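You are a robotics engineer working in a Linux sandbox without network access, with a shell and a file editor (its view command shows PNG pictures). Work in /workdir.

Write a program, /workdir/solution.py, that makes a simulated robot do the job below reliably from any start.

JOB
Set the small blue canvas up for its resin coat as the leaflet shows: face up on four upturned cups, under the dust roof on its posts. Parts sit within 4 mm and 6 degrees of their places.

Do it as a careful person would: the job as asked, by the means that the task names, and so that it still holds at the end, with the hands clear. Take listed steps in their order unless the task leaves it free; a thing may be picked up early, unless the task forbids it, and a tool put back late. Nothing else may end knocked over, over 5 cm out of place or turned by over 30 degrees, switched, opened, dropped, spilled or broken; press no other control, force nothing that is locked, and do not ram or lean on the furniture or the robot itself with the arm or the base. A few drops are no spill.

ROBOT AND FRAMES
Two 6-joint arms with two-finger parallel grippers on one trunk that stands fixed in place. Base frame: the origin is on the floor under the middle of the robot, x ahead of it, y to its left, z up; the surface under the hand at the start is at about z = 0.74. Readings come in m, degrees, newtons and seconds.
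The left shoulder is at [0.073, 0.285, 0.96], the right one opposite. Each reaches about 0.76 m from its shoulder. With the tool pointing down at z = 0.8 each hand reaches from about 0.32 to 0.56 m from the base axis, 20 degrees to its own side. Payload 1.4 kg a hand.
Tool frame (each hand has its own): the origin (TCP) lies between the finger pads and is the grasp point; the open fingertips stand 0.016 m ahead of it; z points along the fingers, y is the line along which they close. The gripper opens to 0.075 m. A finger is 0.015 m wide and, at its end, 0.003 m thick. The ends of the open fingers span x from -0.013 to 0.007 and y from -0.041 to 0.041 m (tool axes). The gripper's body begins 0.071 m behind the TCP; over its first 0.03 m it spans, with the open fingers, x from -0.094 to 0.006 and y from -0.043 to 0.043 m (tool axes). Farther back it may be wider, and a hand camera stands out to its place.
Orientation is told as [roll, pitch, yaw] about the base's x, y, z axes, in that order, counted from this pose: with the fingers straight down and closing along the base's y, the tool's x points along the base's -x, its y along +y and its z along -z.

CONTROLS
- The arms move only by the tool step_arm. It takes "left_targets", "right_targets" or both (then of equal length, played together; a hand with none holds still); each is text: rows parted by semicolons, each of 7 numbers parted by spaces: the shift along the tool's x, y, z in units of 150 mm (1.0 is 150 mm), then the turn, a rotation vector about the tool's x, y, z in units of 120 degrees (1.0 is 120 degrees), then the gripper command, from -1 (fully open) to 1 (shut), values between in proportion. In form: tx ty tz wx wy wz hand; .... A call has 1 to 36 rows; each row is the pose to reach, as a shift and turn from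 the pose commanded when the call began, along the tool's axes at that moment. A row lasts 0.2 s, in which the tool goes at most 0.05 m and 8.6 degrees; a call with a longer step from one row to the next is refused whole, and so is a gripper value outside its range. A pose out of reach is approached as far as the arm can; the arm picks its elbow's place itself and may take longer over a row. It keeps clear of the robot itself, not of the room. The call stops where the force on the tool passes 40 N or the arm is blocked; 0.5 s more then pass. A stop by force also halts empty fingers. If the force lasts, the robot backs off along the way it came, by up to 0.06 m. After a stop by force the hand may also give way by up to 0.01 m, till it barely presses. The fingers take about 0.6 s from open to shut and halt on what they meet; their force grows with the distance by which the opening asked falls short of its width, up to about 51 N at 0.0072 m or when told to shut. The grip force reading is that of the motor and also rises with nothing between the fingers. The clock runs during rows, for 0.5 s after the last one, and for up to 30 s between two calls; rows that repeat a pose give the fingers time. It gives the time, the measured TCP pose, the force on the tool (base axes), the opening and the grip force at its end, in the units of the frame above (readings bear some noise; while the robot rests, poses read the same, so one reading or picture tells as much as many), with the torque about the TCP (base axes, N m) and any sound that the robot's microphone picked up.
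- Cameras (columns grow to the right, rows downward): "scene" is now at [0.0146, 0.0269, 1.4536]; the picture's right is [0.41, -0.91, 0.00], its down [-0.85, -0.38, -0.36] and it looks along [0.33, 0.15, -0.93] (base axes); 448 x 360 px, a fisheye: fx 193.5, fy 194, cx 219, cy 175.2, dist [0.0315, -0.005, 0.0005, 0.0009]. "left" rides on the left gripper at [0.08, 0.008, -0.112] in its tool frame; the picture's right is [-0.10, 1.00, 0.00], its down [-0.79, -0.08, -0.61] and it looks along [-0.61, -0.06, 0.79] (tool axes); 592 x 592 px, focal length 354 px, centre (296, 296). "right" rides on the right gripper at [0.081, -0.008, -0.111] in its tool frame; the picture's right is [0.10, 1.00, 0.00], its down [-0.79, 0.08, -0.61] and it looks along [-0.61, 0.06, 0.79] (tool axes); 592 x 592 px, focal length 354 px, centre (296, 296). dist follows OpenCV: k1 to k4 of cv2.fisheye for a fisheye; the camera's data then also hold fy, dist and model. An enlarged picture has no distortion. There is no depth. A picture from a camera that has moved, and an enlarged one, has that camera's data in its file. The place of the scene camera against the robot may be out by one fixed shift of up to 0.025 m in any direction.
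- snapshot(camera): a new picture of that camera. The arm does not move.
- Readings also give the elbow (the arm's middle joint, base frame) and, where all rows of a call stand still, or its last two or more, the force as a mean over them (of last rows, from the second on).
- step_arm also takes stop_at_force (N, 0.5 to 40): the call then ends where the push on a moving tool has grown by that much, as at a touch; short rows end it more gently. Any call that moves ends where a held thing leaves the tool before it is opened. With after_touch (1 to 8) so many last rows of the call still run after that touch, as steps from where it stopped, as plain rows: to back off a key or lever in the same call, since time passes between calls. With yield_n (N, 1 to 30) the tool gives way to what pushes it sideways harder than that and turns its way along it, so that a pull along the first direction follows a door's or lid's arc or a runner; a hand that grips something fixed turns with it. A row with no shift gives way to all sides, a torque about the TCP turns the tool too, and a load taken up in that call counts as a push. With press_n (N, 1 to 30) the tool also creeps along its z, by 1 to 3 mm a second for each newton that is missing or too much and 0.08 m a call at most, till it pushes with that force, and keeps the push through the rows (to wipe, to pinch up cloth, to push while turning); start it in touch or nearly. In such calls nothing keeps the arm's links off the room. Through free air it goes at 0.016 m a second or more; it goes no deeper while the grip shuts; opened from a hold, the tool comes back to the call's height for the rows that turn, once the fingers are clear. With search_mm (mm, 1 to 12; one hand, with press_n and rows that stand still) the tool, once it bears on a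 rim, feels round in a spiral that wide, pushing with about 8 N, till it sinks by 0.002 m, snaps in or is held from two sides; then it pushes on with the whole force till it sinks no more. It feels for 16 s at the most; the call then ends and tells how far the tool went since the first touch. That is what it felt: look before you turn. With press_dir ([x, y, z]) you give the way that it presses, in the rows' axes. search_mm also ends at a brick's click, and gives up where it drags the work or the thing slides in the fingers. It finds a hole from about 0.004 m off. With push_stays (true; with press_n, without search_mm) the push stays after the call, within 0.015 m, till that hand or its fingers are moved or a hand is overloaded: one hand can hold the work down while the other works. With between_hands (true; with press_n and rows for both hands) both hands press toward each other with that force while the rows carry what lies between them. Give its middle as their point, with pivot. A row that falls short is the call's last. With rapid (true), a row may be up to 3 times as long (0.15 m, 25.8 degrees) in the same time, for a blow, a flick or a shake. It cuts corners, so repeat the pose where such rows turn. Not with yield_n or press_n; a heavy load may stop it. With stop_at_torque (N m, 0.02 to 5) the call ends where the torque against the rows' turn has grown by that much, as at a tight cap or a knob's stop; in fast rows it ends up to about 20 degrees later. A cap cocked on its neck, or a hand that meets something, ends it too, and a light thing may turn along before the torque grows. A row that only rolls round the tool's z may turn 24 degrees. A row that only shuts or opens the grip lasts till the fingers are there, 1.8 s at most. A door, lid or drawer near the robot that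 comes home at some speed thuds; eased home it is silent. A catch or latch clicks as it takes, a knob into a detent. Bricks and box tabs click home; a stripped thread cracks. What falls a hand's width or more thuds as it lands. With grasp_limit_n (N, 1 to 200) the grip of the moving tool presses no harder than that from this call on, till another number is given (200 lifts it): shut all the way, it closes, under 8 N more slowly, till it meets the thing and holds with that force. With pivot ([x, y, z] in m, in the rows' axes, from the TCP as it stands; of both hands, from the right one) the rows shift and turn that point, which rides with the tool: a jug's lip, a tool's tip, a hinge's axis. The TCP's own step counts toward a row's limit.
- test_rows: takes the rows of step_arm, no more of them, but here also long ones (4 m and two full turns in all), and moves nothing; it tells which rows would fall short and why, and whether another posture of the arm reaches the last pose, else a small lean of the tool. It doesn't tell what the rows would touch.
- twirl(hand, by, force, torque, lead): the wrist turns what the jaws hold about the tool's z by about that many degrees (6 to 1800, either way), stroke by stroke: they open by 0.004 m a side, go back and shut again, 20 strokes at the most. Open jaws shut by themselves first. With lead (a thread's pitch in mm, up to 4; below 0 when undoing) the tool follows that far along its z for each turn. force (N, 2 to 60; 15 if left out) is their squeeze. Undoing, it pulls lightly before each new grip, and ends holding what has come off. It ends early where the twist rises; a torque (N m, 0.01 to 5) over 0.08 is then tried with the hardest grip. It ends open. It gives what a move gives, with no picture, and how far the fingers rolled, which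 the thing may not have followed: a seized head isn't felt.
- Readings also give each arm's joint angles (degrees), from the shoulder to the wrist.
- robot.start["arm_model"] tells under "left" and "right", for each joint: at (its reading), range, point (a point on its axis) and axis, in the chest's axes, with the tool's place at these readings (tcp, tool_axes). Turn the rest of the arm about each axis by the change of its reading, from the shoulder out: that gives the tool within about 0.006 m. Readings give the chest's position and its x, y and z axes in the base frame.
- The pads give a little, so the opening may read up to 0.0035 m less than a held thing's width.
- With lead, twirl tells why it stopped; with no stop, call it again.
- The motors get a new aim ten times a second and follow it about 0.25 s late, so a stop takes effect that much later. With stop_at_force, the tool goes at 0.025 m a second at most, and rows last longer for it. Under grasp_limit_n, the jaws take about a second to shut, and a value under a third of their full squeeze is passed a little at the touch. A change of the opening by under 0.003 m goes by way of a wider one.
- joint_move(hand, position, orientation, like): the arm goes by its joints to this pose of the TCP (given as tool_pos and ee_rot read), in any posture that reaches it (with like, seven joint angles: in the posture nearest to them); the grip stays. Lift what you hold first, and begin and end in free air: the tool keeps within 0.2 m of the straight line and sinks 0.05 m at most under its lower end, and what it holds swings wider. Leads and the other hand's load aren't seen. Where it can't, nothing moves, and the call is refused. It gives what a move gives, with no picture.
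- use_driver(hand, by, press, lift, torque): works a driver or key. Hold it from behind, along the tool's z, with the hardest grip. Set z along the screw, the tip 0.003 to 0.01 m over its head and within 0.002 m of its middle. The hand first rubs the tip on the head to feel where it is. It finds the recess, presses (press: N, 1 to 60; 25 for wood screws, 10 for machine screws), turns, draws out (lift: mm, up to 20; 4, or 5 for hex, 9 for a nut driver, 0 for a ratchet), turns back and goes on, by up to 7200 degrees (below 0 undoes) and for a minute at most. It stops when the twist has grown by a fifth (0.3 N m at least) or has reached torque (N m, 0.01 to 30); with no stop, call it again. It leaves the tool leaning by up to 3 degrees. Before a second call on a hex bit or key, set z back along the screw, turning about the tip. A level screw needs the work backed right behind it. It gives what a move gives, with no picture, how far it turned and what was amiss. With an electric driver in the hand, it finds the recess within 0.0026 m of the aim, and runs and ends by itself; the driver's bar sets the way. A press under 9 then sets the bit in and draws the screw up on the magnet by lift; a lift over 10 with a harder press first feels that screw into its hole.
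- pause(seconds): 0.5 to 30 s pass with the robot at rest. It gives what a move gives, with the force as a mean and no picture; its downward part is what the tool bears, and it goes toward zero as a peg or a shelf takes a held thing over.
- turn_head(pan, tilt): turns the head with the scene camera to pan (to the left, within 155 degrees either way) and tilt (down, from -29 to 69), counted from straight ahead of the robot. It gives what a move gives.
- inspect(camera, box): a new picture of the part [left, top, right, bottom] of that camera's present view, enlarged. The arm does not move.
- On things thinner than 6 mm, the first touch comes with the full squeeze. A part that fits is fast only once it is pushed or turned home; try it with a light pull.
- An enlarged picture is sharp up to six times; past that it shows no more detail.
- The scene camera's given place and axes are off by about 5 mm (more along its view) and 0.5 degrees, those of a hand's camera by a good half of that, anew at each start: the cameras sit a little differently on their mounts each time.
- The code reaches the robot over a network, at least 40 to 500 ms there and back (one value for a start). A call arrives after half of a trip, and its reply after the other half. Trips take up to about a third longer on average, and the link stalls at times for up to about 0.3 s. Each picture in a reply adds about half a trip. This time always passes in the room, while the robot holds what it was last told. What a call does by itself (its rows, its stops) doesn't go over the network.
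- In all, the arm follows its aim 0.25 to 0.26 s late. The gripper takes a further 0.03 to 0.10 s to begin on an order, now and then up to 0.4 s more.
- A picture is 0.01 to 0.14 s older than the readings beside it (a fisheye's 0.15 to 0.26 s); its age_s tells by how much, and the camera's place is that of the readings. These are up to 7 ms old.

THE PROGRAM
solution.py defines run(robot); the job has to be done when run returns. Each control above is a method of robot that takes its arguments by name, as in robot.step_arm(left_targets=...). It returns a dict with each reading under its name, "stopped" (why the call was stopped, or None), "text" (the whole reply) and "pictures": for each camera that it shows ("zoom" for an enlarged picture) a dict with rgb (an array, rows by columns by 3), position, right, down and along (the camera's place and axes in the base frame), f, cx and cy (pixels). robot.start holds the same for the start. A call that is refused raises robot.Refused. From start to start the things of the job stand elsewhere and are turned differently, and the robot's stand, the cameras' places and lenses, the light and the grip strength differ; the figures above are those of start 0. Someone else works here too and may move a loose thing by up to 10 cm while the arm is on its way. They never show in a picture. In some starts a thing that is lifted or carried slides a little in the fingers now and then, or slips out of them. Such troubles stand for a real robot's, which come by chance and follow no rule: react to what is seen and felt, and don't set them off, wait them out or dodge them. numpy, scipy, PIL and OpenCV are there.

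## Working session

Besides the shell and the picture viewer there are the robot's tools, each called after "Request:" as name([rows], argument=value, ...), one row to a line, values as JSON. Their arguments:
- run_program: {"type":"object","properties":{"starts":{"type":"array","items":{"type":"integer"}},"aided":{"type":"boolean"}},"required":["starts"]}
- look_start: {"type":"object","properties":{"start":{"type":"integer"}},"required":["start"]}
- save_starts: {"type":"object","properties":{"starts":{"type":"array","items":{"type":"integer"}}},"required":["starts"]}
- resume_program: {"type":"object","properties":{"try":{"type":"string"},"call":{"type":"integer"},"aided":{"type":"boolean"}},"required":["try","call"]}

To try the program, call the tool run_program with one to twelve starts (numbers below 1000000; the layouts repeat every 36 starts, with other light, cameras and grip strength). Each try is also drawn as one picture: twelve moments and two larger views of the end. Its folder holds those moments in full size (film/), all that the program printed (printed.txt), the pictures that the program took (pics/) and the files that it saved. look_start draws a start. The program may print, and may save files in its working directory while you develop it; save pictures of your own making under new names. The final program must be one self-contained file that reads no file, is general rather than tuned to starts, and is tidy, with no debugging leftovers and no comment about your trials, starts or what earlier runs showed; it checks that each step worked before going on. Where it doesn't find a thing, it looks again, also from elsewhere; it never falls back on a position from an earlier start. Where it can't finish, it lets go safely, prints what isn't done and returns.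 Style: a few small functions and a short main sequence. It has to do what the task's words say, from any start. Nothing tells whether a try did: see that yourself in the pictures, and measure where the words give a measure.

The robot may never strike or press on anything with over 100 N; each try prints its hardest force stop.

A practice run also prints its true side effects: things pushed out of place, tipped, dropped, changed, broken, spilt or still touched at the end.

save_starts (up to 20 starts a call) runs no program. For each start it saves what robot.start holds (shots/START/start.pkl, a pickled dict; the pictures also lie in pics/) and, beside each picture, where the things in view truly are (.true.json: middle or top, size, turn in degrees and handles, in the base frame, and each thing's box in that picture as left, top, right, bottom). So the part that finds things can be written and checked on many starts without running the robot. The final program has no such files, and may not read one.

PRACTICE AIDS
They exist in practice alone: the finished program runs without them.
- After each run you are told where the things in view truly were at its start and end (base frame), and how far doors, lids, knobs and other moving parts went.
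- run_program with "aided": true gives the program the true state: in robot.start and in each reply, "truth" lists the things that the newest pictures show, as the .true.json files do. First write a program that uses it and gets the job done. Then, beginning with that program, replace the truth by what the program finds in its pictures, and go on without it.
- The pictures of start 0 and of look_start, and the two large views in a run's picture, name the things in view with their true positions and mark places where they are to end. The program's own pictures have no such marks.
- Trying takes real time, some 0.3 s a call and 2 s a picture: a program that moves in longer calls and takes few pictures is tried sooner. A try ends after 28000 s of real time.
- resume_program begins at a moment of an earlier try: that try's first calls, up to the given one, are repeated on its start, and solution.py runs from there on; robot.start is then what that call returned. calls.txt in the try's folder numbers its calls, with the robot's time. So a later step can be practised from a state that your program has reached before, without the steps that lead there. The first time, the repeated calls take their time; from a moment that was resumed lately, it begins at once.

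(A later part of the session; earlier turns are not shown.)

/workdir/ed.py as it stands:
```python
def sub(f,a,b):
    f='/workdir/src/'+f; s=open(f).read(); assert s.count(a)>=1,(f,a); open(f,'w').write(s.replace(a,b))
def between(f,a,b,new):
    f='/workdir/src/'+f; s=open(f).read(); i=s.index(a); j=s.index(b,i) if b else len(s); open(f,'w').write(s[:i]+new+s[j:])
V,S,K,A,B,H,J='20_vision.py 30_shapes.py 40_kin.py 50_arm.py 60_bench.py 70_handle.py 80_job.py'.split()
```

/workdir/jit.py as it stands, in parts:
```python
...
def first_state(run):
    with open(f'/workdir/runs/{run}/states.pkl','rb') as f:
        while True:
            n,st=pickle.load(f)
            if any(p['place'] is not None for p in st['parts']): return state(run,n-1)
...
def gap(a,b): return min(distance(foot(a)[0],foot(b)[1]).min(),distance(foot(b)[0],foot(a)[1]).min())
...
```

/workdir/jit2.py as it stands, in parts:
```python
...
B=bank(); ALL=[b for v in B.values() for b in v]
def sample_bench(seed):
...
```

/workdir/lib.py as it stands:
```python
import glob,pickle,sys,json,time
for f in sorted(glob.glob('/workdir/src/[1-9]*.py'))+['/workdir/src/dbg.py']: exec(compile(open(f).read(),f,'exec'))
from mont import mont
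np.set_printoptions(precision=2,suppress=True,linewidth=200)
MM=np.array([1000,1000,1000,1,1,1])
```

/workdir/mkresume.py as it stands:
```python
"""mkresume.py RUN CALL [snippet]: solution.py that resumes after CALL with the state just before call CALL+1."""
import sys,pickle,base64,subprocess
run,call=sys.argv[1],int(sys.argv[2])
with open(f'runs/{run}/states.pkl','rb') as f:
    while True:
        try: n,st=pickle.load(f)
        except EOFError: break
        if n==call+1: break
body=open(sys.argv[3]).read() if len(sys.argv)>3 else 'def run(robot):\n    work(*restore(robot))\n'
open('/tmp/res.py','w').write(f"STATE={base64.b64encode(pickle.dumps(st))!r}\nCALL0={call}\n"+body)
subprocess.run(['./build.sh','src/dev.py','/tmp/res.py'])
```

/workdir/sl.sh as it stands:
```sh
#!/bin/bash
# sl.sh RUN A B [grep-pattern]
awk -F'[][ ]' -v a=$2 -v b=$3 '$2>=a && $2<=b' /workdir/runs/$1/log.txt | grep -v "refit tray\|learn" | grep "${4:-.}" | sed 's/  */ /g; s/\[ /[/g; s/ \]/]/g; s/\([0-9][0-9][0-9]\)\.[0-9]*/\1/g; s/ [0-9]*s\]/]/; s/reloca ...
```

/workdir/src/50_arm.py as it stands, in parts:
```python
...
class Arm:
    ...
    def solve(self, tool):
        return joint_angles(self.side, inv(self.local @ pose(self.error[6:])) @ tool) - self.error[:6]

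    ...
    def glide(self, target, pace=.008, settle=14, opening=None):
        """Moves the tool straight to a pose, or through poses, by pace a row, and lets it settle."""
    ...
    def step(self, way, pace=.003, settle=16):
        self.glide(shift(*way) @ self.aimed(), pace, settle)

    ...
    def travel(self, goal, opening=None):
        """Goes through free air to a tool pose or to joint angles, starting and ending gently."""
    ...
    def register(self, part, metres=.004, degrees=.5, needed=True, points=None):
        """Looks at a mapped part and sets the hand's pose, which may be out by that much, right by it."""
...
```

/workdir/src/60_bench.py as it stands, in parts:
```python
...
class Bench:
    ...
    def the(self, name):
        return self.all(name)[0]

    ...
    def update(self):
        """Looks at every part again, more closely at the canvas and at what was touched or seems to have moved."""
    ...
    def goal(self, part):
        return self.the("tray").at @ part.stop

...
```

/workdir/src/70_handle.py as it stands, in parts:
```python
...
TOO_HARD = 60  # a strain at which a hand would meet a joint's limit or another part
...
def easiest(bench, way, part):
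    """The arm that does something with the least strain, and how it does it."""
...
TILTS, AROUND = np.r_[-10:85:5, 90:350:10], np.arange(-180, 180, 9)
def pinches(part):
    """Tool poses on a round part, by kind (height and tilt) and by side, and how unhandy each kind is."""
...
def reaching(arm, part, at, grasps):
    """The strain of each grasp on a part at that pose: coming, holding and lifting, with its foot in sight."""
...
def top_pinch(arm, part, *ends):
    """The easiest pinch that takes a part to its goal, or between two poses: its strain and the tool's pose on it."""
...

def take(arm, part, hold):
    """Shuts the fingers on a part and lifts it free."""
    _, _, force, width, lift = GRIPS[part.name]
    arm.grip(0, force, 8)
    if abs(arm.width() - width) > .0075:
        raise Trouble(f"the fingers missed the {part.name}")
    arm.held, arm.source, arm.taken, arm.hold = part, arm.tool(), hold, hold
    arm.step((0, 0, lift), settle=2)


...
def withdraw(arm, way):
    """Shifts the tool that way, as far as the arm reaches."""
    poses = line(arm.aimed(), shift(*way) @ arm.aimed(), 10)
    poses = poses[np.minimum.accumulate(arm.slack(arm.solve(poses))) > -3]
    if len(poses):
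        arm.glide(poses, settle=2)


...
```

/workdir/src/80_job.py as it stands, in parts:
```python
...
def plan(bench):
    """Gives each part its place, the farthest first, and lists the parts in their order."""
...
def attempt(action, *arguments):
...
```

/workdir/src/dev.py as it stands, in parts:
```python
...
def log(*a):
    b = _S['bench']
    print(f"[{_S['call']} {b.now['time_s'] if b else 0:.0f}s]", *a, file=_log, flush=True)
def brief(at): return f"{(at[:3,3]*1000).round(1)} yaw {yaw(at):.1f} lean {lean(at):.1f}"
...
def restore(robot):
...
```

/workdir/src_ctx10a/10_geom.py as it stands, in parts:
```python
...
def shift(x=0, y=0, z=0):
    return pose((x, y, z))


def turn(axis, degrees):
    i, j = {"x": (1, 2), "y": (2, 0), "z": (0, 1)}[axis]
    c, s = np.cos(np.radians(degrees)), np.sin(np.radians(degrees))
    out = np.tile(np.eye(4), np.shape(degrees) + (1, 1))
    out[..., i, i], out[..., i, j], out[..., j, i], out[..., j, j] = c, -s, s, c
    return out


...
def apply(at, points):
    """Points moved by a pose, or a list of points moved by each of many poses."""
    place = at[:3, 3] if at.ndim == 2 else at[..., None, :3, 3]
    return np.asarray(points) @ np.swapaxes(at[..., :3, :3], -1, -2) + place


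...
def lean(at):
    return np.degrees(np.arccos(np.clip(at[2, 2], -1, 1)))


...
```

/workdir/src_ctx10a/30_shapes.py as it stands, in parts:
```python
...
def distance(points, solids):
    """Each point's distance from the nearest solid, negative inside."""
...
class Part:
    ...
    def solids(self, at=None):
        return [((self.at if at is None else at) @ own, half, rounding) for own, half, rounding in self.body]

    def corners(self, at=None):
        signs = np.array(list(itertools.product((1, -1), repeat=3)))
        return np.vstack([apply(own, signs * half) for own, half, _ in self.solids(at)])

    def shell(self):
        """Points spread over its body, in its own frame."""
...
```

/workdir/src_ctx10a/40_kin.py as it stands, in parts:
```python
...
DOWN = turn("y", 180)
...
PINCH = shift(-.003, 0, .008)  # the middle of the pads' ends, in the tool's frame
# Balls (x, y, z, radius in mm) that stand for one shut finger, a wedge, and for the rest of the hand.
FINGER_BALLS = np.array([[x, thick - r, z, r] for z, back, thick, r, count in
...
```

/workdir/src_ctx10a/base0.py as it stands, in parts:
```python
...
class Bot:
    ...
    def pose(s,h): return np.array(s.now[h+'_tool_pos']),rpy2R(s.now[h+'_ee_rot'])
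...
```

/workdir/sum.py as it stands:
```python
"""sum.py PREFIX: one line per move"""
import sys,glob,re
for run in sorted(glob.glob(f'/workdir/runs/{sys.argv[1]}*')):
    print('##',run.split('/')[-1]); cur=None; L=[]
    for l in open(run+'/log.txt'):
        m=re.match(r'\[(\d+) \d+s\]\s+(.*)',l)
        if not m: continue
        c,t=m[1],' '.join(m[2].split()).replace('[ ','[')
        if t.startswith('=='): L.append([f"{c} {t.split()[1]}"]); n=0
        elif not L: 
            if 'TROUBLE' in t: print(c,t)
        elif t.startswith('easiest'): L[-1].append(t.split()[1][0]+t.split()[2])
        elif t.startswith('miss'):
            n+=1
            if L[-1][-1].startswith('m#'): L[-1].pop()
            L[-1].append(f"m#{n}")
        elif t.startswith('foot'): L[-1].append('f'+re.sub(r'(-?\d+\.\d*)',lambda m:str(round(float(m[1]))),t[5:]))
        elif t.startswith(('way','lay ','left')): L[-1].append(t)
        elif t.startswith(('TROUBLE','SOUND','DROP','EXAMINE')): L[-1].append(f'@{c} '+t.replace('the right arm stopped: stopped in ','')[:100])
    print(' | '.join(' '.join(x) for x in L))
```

```bash
cd /workdir && cat > /tmp/far.py <<'E'
import sys; sys.path.insert(0,'/workdir')
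from jit2 import *
def rep(tag,b):
    p=plan(b)[0]; a=b.arms['right']; c=b.the('canvas')
    d=norm(p.at[:2,3]-a.error[6:8]-[.06,-.3])
    if d<.5: return
    s,g=top_pinch(a,p); P=b.parts; b.parts=[x for x in P if x.name not in('canvas','block','post')]; s2=top_pinch(a,p)[0]; b.parts=P
    print(tag,(p.at[:2,3]*1000-a.error[6:8]*1000).round(),'reach',round(d,3),'gap',round(gap(p,c)*1000),'strain',round(s,1),'tilt',round(180-lean(g)),'free',round(s2,1),a.solve(p.at@g).round())
for n in range(24):
    for b in B[n]: b=copy.deepcopy(b); rep(f'L{n}',b)
for s in (56,35,32,179,134,126,59,158,11,174): rep(f'J{s}',sample_bench(s))
E
python3 /tmp/far.py | sed 's/  */ /g; s/\. / /g'
```

```text
L4 [ 646 -336.] reach 0.587 gap 145 strain 2.6 tilt 40 free 2.5 [-6 56 75 7 11 12.]
L4 [ 647 -339.] reach 0.588 gap 145 strain 2.6 tilt 40 free 2.6 [-6 56 74 7 12 12.]
L6 [ 674 -302.] reach 0.614 gap 32 strain 21.9 tilt 35 free 3.1 [ 4 75 33 40 -22 -34.]
L6 [ 676 -301.] reach 0.616 gap 33 strain 24.8 tilt 35 free 3.2 [-1 67 50 25 5 9.]
L8 [ 712 -322.] reach 0.653 gap 73 strain 22.3 tilt 45 free 5.0 [ 4 81 27 33 -27 -24.]
L8 [ 712 -320.] reach 0.653 gap 74 strain 23.9 tilt 45 free 5.0 [ 4 81 27 34 -27 -24.]
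L8 [ 713 -324.] reach 0.654 gap 74 strain 24.2 tilt 45 free 5.1 [ 4 81 26 34 -27 -24.]
L11 [ 686 -253.] reach 0.628 gap 26 strain 26.1 tilt 35 free 3.5 [ 5 72 42 32 -1 -2.]
L11 [ 687 -257.] reach 0.628 gap 25 strain 26.2 tilt 35 free 3.5 [ 4 72 41 33 -1 -1.]
L11 [ 687 -257.] reach 0.628 gap 26 strain 26.2 tilt 35 free 3.5 [ 4 72 41 33 -1 -1.]
L14 [ 672 -337.] reach 0.613 gap 21 strain 23.6 tilt 30 free 3.1 [-4 74 35 41 3 -2.]
J56 [ 743 -275.] reach 0.683 gap 108 strain 61.3 tilt 50 free 14.7 [ 7 82 28 24 -21 -20.]
J35 [ 719 -210.] reach 0.665 gap 59 strain 80.8 tilt 55 free 6.6 [ 15 82 30 23 -37 -34.]
J32 [ 765 -298.] reach 0.705 gap 108 strain 102.9 tilt 60 free 34.0 [ 4 80 40 2 -20 -11.]
J179 [ 746 -215.] reach 0.692 gap 79 strain 164.6 tilt 55 free 13.6 [ 2 81 33 15 26 21.]
J134 [ 731 -274.] reach 0.671 gap 93 strain 99.6 tilt 45 free 8.0 [ 2 76 38 20 -0 6.]
J126 [ 722 -259.] reach 0.663 gap 87 strain 80.8 tilt 50 free 6.3 [-2 78 34 26 31 31.]
J59 [ 706 -299.] reach 0.646 gap 40 strain 50.5 tilt 40 free 4.4 [-2 74 40 26 10 19.]
J158 [ 720 -350.] reach 0.662 gap 63 strain 44.7 tilt 45 free 6.2 [-7 75 41 20 13 11.]
J11 [ 709 -231.] reach 0.653 gap 49 strain 44.5 tilt 40 free 5.0 [ 6 75 37 25 2 -0.]
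J174 [ 707 -231.] reach 0.651 gap 61 strain 43.7 tilt 40 free 4.8 [ 6 74 39 28 1 -0.]
```

```bash
cd /workdir && cut -c1-140 runs/044_start112/printed.txt | uniq -c; python3 - <<'E'
import pickle
s=pickle.load(open('/workdir/shots/1/start.pkl','rb'))
m=s['arm_model']['right']
print([j['range'] for j in (m['joints'] if 'joints' in m else m)])
E
grep -n "def obstacles" -A8 src/50_arm.py | head -3; grep -c . runs/044_start112/calls.txt; grep joint_move runs/044_start112/calls.txt | tr '\n' ';'
```

```text
      1 Trouble: the right arm stopped: stopped in row 6 (right hand): the held thing left the tool; the commanded pose is now the measured one
      9 Trouble: no arm gets at the cup
      1 Not in place: cup, cup, cup, cup, canvas, post, post, post, post, roof
90:    def obstacles(self, *but):
91-        other = self.bench.arms["left" if self.side == "right" else "right"]
92-        centres, radii = arm_balls(other.frames(other.joints()), FULL_OPEN)
172
4 4.3 s joint_move;6 9.4 s joint_move;53 115.7 s joint_move;Traceback (most recent call last):
  File "<stdin>", line 4, in <module>
TypeError: string indices must be integers, not 'str'
```

```bash
cd /workdir && python3 - <<'E'
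import pickle
s=pickle.load(open('/workdir/shots/1/start.pkl','rb'))
m=s['arm_model']['right']
print({k:(v if k=='range' else type(v)) for k,v in m.items()})
E
sed -n 40,56p runs/044_start112/calls.txt | tr '\n' ';'; python3 sum.py 054_start184 | cut -c1-200;  python3 sum.py 050_start166 | cut -c1-100; W=190 ./sl.sh 052_start186 41 49
```

```text
{'at': <class 'list'>, 'range': [[-148.0, 173.0], [-88.0, 118.0], [0.0, 0.0], [2.0, 175.0], [-88.0, 88.0], [2.0, 178.0], [-118.0, 118.0]], 'point': <class 'list'>, 'axis': <class 'list'>, 'slides': <class 'list'>, 'tcp': <class 'list'>, 'tool_axes': <class 'list'>}
40 85.0 s step_arm;41 85.2 s inspect;42 90.2 s step_arm;43 90.4 s snapshot;44 94.0 s step_arm;45 94.2 s snapshot;46 98.6 s step_arm;47 102.7 s step_arm;48 105.7 s step_arm;49 107.7 s step_arm;50 110.0 s pause;51 111.7 s step_arm;52 114.8 s step_arm;53 115.7 s joint_move;54 120.2 s step_arm;55 120.4 s inspect;56 120.7 s inspect;## 054_start184
41 cup r2.6 m#1 | 73 cup l1.2 m#1 | 103 cup r1.4 m#2 | 135 cup r0.9 m#1 | 165 canvas l15.7 way -94 28 slant 10 lay -93 16 m#1 | 193 canvas l0.8 left 5.2 5.2 left 1.0 1.4 left -0.8 -0.5 | 215 post r1.6
## 050_start166
41 cup r1.7 m#1 | 73 cup r1.3 m#1 | 101 cup r0.8 m#2 | 132 cup r0.7 m#1 | 160 canvas l11.5 way -85 2
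[41] == cup [692 -290 740] yaw -0.0 lean 0.0 -> [562 45.3 744] yaw 89.9 lean 0.0
[41] easiest right 21.9
[42] travel/_dropping r n21 [653 -265 840] lag [-1. -2.2 4.8] q [6 58 52 39 -22 -37] w 69.6 g 0.0 F [-7.4, -1.6, 0.6]
[43] fit22 pinch/register cup sh 1.00 n 41 [693 -290 739] yaw 0.0 lean 0.0 d [1.4 0.4 -0.4] T [688, -302, 762] 52.0 0 E [0.8 0.1 0.1]
[44] glide/_dropping r n14 [671 -277 800] lag [-1.3 -1.2 -2.4] q [5 68 42 38 -22 -35] w 69.6 g 0.1 F [-11.0, -1.0, -0.5]
[45] fit23 pinch/register cup sh 1.00 n 34 [693 -292 740] yaw -0.1 lean 0.3 d [1.3 -1.9 0.8] T [688, -302, 762] 52.0 0 E [0.6 -2.1 1.3]
[46] glide/_dropping r n18 [684 -288 768] lag [-2.4 -1.5 -9.] q [4 77 30 41 -22 -33] w 69.6 g 0.1 F [3.2, 0.5, -2.0]
[47] grip/_dropping r n8 [687 -287 777] lag [0.7 -0.3 -0.8] q [4 77 30 41 -22 -34] w 43.4 g 7.8 F [6.9, 0.3, 0.7]
[48] glide/_dropping r n11 [682 -289 798] lag [-4.1 -3.2 -4.1] q [4 76 27 46 -22 -34] w 43.4 g 7.1 F [-4.7, -1.3, 0.0]
[48] DROP cup 9 14
```

```bash
cd /workdir && cp -r src src_ctx10b && python3 - <<'E'
import sys; sys.path.insert(0,'/workdir')
from ed import *
sub(H,'''def take(arm, part, hold):''','''def top_drag(arm, cup):
    """The easiest way to draw a cup by its top to where it can be pinched: strain, the tool's first pose, the way."""
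    top = np.r_[cup.corners().mean(0)[:2], cup.corners()[:, 2].max()]
    tilts, rolls = np.array(list(itertools.product(range(30, 75, 10), (-90, 90)))).T
    tools = pose(top) @ turn("z", AROUND[:, None]) @ turn("y", -tilts) @ DOWN @ turn("z", rolls) @ inv(TIPS)
    others = [s for other in arm.bench.parts if other is not cup for s in other.solids()]
    options = [(TOO_HARD,)]
    for way in np.vstack([turn("z", np.arange(0, 360, 30))[:, :3, 0] * length for length in (.03, .06, .09)]):
        if distance(apply(cup.at, cup.shell()) + np.linspace(0, way, 5)[1:, None], others).min() > .008:
            strain = arm.strain(np.array([shift(z=.03) @ tools, tools, pose(way) @ tools]), 0, cup)
            after = reaching(arm, cup, pose(way) @ cup.at, pinches(cup)[0]).min()
            options.append((strain.min() + after + 20 * norm(way), tools.reshape(-1, 4, 4)[strain.argmin()], way))
    return min(options, key=lambda option: option[0])


def drag(bench, cup):
    """Rests the shut fingertips on a cup that no pinch reaches, and draws it along."""
    arm, tool, way = easiest(bench, top_drag, cup)
    log('   way', way * 1000, 'tilt', round(180 - lean(tool)))
    arm.travel(shift(z=.04) @ tool, 0)
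    arm.register(cup, .006)
    arm.glide(shift(z=.015) @ tool, settle=8)
    arm.register(cup, .002, needed=False)
    arm.glide(shift(z=-.005) @ tool, .003, 8)
    arm.step(way, settle=4)
    cup.at = pose(way) @ cup.at
    withdraw(arm, (0, 0, .04))


def take(arm, part, hold):''')
sub(K,'''# Balls (x, y''','''TIPS = shift(-.002, 0, .015)
# Balls (x, y''')
E
cat > /tmp/far.py <<'E'
import sys; sys.path.insert(0,'/workdir')
from jit2 import *
def rep(tag,b):
    p=plan(b)[0]; a=b.arms['right']; c=b.the('canvas')
    d=norm(p.at[:2,3]-a.error[6:8]-[.06,-.3]); t=time.time()
    s,g=top_pinch(a,p); s2,*h=top_drag(a,p)
    print(tag,'reach',round(d,3),'gap',round(gap(p,c)*1000),'strain',round(s,1),'drag',round(s2,1),*([(h[1]*1000).round(),round(180-lean(h[0])),a.solve(h[0]).round(),'after',round(top_pinch(a,p,pose(h[1])@p.at,b.goal(p))[0],1)] if h else []),round(time.time()-t,1))
for n in (6,8,11,14): rep(f'L{n}',copy.deepcopy(B[n][0]))
for s in (56,35,32,179,134,126,59,158,11,174): rep(f'J{s}',sample_bench(s))
E
python3 /tmp/far.py | sed 's/  */ /g; s/\. / /g'; grep -m1 "== cup" runs/048_start152/log.txt
```

```text
[41 86s] == cup [ 727.1 -333.5  740. ] yaw -0.0 lean 0.0 -> [536.9 -79.6 744. ] yaw 87.5 lean 0.0Traceback (most recent call last):
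  File "/tmp/far.py", line 8, in <module>
    for n in (6,8,11,14): rep(f'L{n}',copy.deepcopy(B[n][0]))
                          ~~~^^^^^^^^^^^^^^^^^^^^^^^^^^^^^^^^
  File "/tmp/far.py", line 6, in rep
    s,g=top_pinch(a,p); s2,*h=top_drag(a,p)
                              ~~~~~~~~^^^^^
  File "/workdir/src/70_handle.py", line 126, in top_drag
    options.append((strain.min() + after + 20 * norm(way), tools.reshape(-1, 4, 4)[strain.argmin()], way))
                                                           ~~~~~~~~~~~~~~~~~~~~~~~^^^^^^^^^^^^^^^^^
IndexError: index 982 is out of bounds for axis 0 with size 400
```

```bash
cd /workdir && python3 - <<'E'
import sys; sys.path.insert(0,'/workdir')
from ed import *
sub(H,'pose(way) @ tools]), 0, cup)','pose(way) @ tools]), 0, cup).max(0)')
E
python3 /tmp/far.py | sed 's/  */ /g; s/\. / /g'
cat > /tmp/dr.py <<'E'
def run(robot):
    b, order = restore(robot); cup = order[0]
    for i in range(3):
        log('== cup', brief(cup.at)); attempt(drag, b, cup); e = cup.at; cup.touched = True; b.update(); print(brief(e), '->', brief(cup.at))
E
python3 mkresume.py 048_start152 41 /tmp/dr.py
```

```text
L6 reach 0.614 gap 32 strain 21.9 drag 11.6 [ -0 -30 0.] 30 [ 3 59 65 22 3 96.] after 12.1 0.7
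L8 reach 0.653 gap 73 strain 22.3 drag 5.5 [-30 0 0.] 50 [ -7 61 76 -8 5 -80.] after 6.3 0.6
L11 reach 0.628 gap 26 strain 26.1 drag 22.1 [-15 -26 0.] 50 [ 16 67 61 11 -30 61.] after 21.6 0.4
L14 reach 0.613 gap 21 strain 23.6 drag 20.5 [-15 26 0.] 50 [ 8 65 66 9 -32 52.] after 20.1 0.4
J56 reach 0.683 gap 108 strain 61.3 drag 10.6 [-52 -30 0.] 50 [ -1 67 64 1 1 -91.] after 11.0 0.5
J35 reach 0.665 gap 59 strain 80.8 drag 22.9 [-52 -30 0.] 40 [ 7 65 59 15 -9 -102.] after 21.7 0.5
J32 reach 0.705 gap 108 strain 102.9 drag 21.8 [-60 0 0.] 50 [ -3 73 51 10 24 112.] after 12.2 0.5
J179 reach 0.692 gap 79 strain 164.6 drag 27.9 [-60 0 0.] 50 [ 5 68 61 2 -2 -91.] after 27.1 0.5
J134 reach 0.671 gap 93 strain 99.6 drag 11.6 [-60 0 0.] 50 [ -2 64 70 -5 1 -83.] after 11.8 0.6
J126 reach 0.663 gap 87 strain 80.8 drag 9.6 [-52 -30 0.] 50 [ 2 61 76 -4 -7 -94.] after 11.0 0.6
J59 reach 0.646 gap 40 strain 50.5 drag 25.1 [-26 15 0.] 40 [ -0 60 69 11 -11 -98.] after 25.0 0.5
J158 reach 0.662 gap 63 strain 44.7 drag 22.4 [-60 0 0.] 50 [ 7 80 34 23 -31 57.] after 16.1 0.5
J11 reach 0.653 gap 49 strain 44.5 drag 25.2 [-30 0 0.] 50 [ 3 59 79 -11 0 -91.] after 25.3 0.5
J174 reach 0.651 gap 61 strain 43.7 drag 11.3 [-45 -78 0.] 40 [10 62 64 14 -2 87.] after 10.5 0.6
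```

Request:
resume_program(try="048_start152", call=41, aided=true)

```text
start 152: the program ran to its end; ended at 167 s after 58 calls; force stops 0; side effects: none; picture: runs/055_start152/film.png
truly, at the start (base frame, m): drip tray middle [0.473, -0.119, 0.753], turned 88.0 degrees; riser cup middle [0.715, -0.324, 0.762], turned 6.0 degrees; riser cup middle [0.359, -0.294, 0.762], turned 95.0 degrees; riser cup middle [0.331, -0.403, 0.762], turned -4.0 degrees; riser cup middle [0.405, -0.406, 0.762], turned 99.0 degrees; small blue canvas middle [0.544, -0.353, 0.784], turned -86.0 degrees; roof post middle [0.599, -0.489, 0.804], turned -94.0 degrees; roof post middle [0.643, -0.492, 0.804], turned -94.0 degrees; dust roof middle [0.449, 0.187, 0.766], turned -170.0 degrees; canvas block middle [0.544, -0.353, 0.757], turned -86.0 degrees; post holder middle [0.577, -0.487, 0.753], turned -94.0 degrees; yellow t-shirt middle [0.493, -0.731, 0.766], its own corners (two of the hem, then the upper outer ends) [[0.511, -0.739, 0.741], [0.477, -0.681, 0.741], [0.455, -0.644, 0.745], [0.559, -0.804, 0.741]], the middle of its top edge [0.492, -0.616, 0.741], 24% lying open
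truly, at the end (base frame, m): drip tray middle [0.473, -0.119, 0.753], turned 88.0 degrees; riser cup middle [0.715, -0.324, 0.762], turned 6.0 degrees; riser cup middle [0.331, -0.403, 0.762], turned -4.0 degrees; small blue canvas middle [0.544, -0.353, 0.784], turned -86.0 degrees; roof post middle [0.512, -0.482, 0.804], turned -94.0 degrees; roof post middle [0.556, -0.485, 0.804], turned -94.0 degrees; roof post middle [0.599, -0.489, 0.804], turned -94.0 degrees; roof post middle [0.643, -0.492, 0.804], turned -94.0 degrees; dust roof middle [0.449, 0.187, 0.766], turned -170.0 degrees; brown carton right bottom flap middle [0.376, 0.68, 0.744], turned to -0.0 degrees (shut 90.0, open 0.0); brown carton back bottom flap middle [0.372, 0.715, 0.751], turned to 0.0 degrees (shut 90.0, open 0.0); brown carton right wall middle [0.461, 0.68, 0.744], turned to 2.0 degrees (shut 90.0, open 0.0)
truly, parts that move: brown carton back bottom flap turns from 90 (shut) to 0 (open) degrees: 0 at the start, 0 to 0 on the way, 0 at the end; brown carton right bottom flap turns from 90 (shut) to 0 (open) degrees: -0 at the start, -0 to -0 on the way, -0 at the end; brown carton right wall turns from 90 (shut) to 0 (open) degrees: 2 at the start, 2 to 2 on the way, 2 at the end
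[ 697.1 -333.5  740. ] yaw -0.0 lean 0.0 -> [ 727.8 -333.2  740. ] yaw -0.0 lean 0.0
[ 697.8 -333.2  740. ] yaw -0.0 lean 0.0 -> [ 727.8 -333.2  740. ] yaw -0.0 lean 0.0
[ 697.8 -333.2  740. ] yaw -0.0 lean 0.0 -> [ 727.5 -333.4  740. ] yaw -0.0 lean 0.0
```

```bash
cd /workdir && W=190 ./sl.sh 055_start152 41 54
```

```text
[45] == cup [727 -333 740] yaw -0.0 lean 0.0
[45] easiest right 5.5
[45] way [-30. 0. 0.] tilt 50
[46] drag/travel r n21 [711 -333 838] lag [-4.4 -2.1 3.8] q [-7 55 77 -2 6 -79] w 0.0 g 44.0 F [-4.9, -0.1, 2.9]
[47] fit1 drag/register cup sh 1.00 n 60 [728 -332 740] yaw 0.0 lean 0.1 d [1.4 0.9 0.9] T [715, -324, 762] 6.0 0 E [1.7 -0.2 1.4]
[48] drag/glide r n12 [713 -331 807] lag [-1.7 -0.1 -2.] q [-7 59 76 -6 5 -80] w 0.0 g 44.4 F [0.2, -0.5, -0.2]
[49] fit2 drag/register cup sh 1.00 n 44 [726 -334 740] yaw -0.1 lean 0.2 d [-0.4 -1.1 0.9] T [715, -324, 762] 6.0 0 E [-0.1 -2.1 1.4]
[50] drag/glide r n15 [719 -331 796] lag [3.9 0.5 6.3] q [-7 61 76 -9 5 -80] w 0.0 g 43.9 F [-1.9, -0.3, 0.5]
[51] step/glide r n14 [684 -330 787] lag [-1.4 0.7 -2.] q [-7 56 88 -14 5 -79] w 0.0 g 43.7 F [-3.1, 0.1, -0.4]
[52] withdraw/glide r n12 [683 -329 823] lag [-1.9 2.5 -5.8] q [-7 51 87 -8 5 -79] w 0.0 g 43.8 F [1.6, 0.5, -1.0]
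[53] park/travel r n19 [143 -548 1002] lag [0.5 1.6 -1.9] q [-75 -2 101 73 0 0] w 0.0 g 43.7 F [1.1, 1.8, -2.9]
```

```bash
cd /workdir; ls; diff -r src src_ctx10b
```

```text
__pycache__
a1.py
a10.py
a2.py
a3.py
a4.py
a5.py
a6.py
a7.py
a8.py
a9.py
b1.py
b2.py
b3.py
b4.py
b5.py
b6.py
b7.py
b8.py
b9.py
build.sh
c1.py
c2.py
c3.py
c4.py
c5.py
c6.py
cal.pkl
d1.py
d10.py
d2.py
d3.py
d4.py
d5.py
d6.py
d7.py
d8.py
d9.py
ds.sh
dump.py
dump.txt
e1.py
e2.py
e3.py
e4.py
e5.py
e6.py
e7.py
ed.py
ev.sh
f1.py
f2.py
f3.py
f4.py
f5.py
f6.py
fallen.pkl
fin.py
h1.py
h10.py
h11.py
h2.py
h3.py
h4.py
h5.py
h6.py
h7.py
h8.py
h9.py
heldposts.pkl
jit.py
jit2.py
lay.py
lg.sh
lib.py
log.txt
lying.pkl
mkresume.py
mont.py
p1.py
p2.py
p3.py
p4.py
pics
postpicks.pkl
r1.txt
r2.txt
reg.py
runs
shots
show.py
sl.sh
solution.py
solution_044.py
solution_049.py
src
src_ctx10a
src_ctx10b
src_ctx2
src_ctx3
src_ctx4
src_ctx5
src_ctx6
src_ctx7
src_ctx8
src_ctx8b
src_ctx9
st.py
start0
sum.py
t1.py
diff -r src/40_kin.py src_ctx10b/40_kin.py
9d8
< TIPS = shift(-.002, 0, .015)
diff -r src/70_handle.py src_ctx10b/70_handle.py
115,143d114
< def top_drag(arm, cup):
<     """The easiest way to draw a cup by its top to where it can be pinched: strain, the tool's first pose, the way."""
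<     top = np.r_[cup.corners().mean(0)[:2], cup.corners()[:, 2].max()]
<     tilts, rolls = np.array(list(itertools.product(range(30, 75, 10), (-90, 90)))).T
<     tools = pose(top) @ turn("z", AROUND[:, None]) @ turn("y", -tilts) @ DOWN @ turn("z", rolls) @ inv(TIPS)
<     others = [s for other in arm.bench.parts if other is not cup for s in other.solids()]
<     options = [(TOO_HARD,)]
<     for way in np.vstack([turn("z", np.arange(0, 360, 30))[:, :3, 0] * length for length in (.03, .06, .09)]):
<         if distance(apply(cup.at, cup.shell()) + np.linspace(0, way, 5)[1:, None], others).min() > .008:
<             strain = arm.strain(np.array([shift(z=.03) @ tools, tools, pose(way) @ tools]), 0, cup).max(0)
<             after = reaching(arm, cup, pose(way) @ cup.at, pinches(cup)[0]).min()
<             options.append((strain.min() + after + 20 * norm(way), tools.reshape(-1, 4, 4)[strain.argmin()], way))
<     return min(options, key=lambda option: option[0])
< 
< 
< def drag(bench, cup):
<     """Rests the shut fingertips on a cup that no pinch reaches, and draws it along."""
<     arm, tool, way = easiest(bench, top_drag, cup)
<     log('   way', way * 1000, 'tilt', round(180 - lean(tool)))
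<     arm.travel(shift(z=.04) @ tool, 0)
<     arm.register(cup, .006)
<     arm.glide(shift(z=.015) @ tool, settle=8)
<     arm.register(cup, .002, needed=False)
<     arm.glide(shift(z=-.005) @ tool, .003, 8)
<     arm.step(way, settle=4)
<     cup.at = pose(way) @ cup.at
<     withdraw(arm, (0, 0, .04))
< 
< 
```

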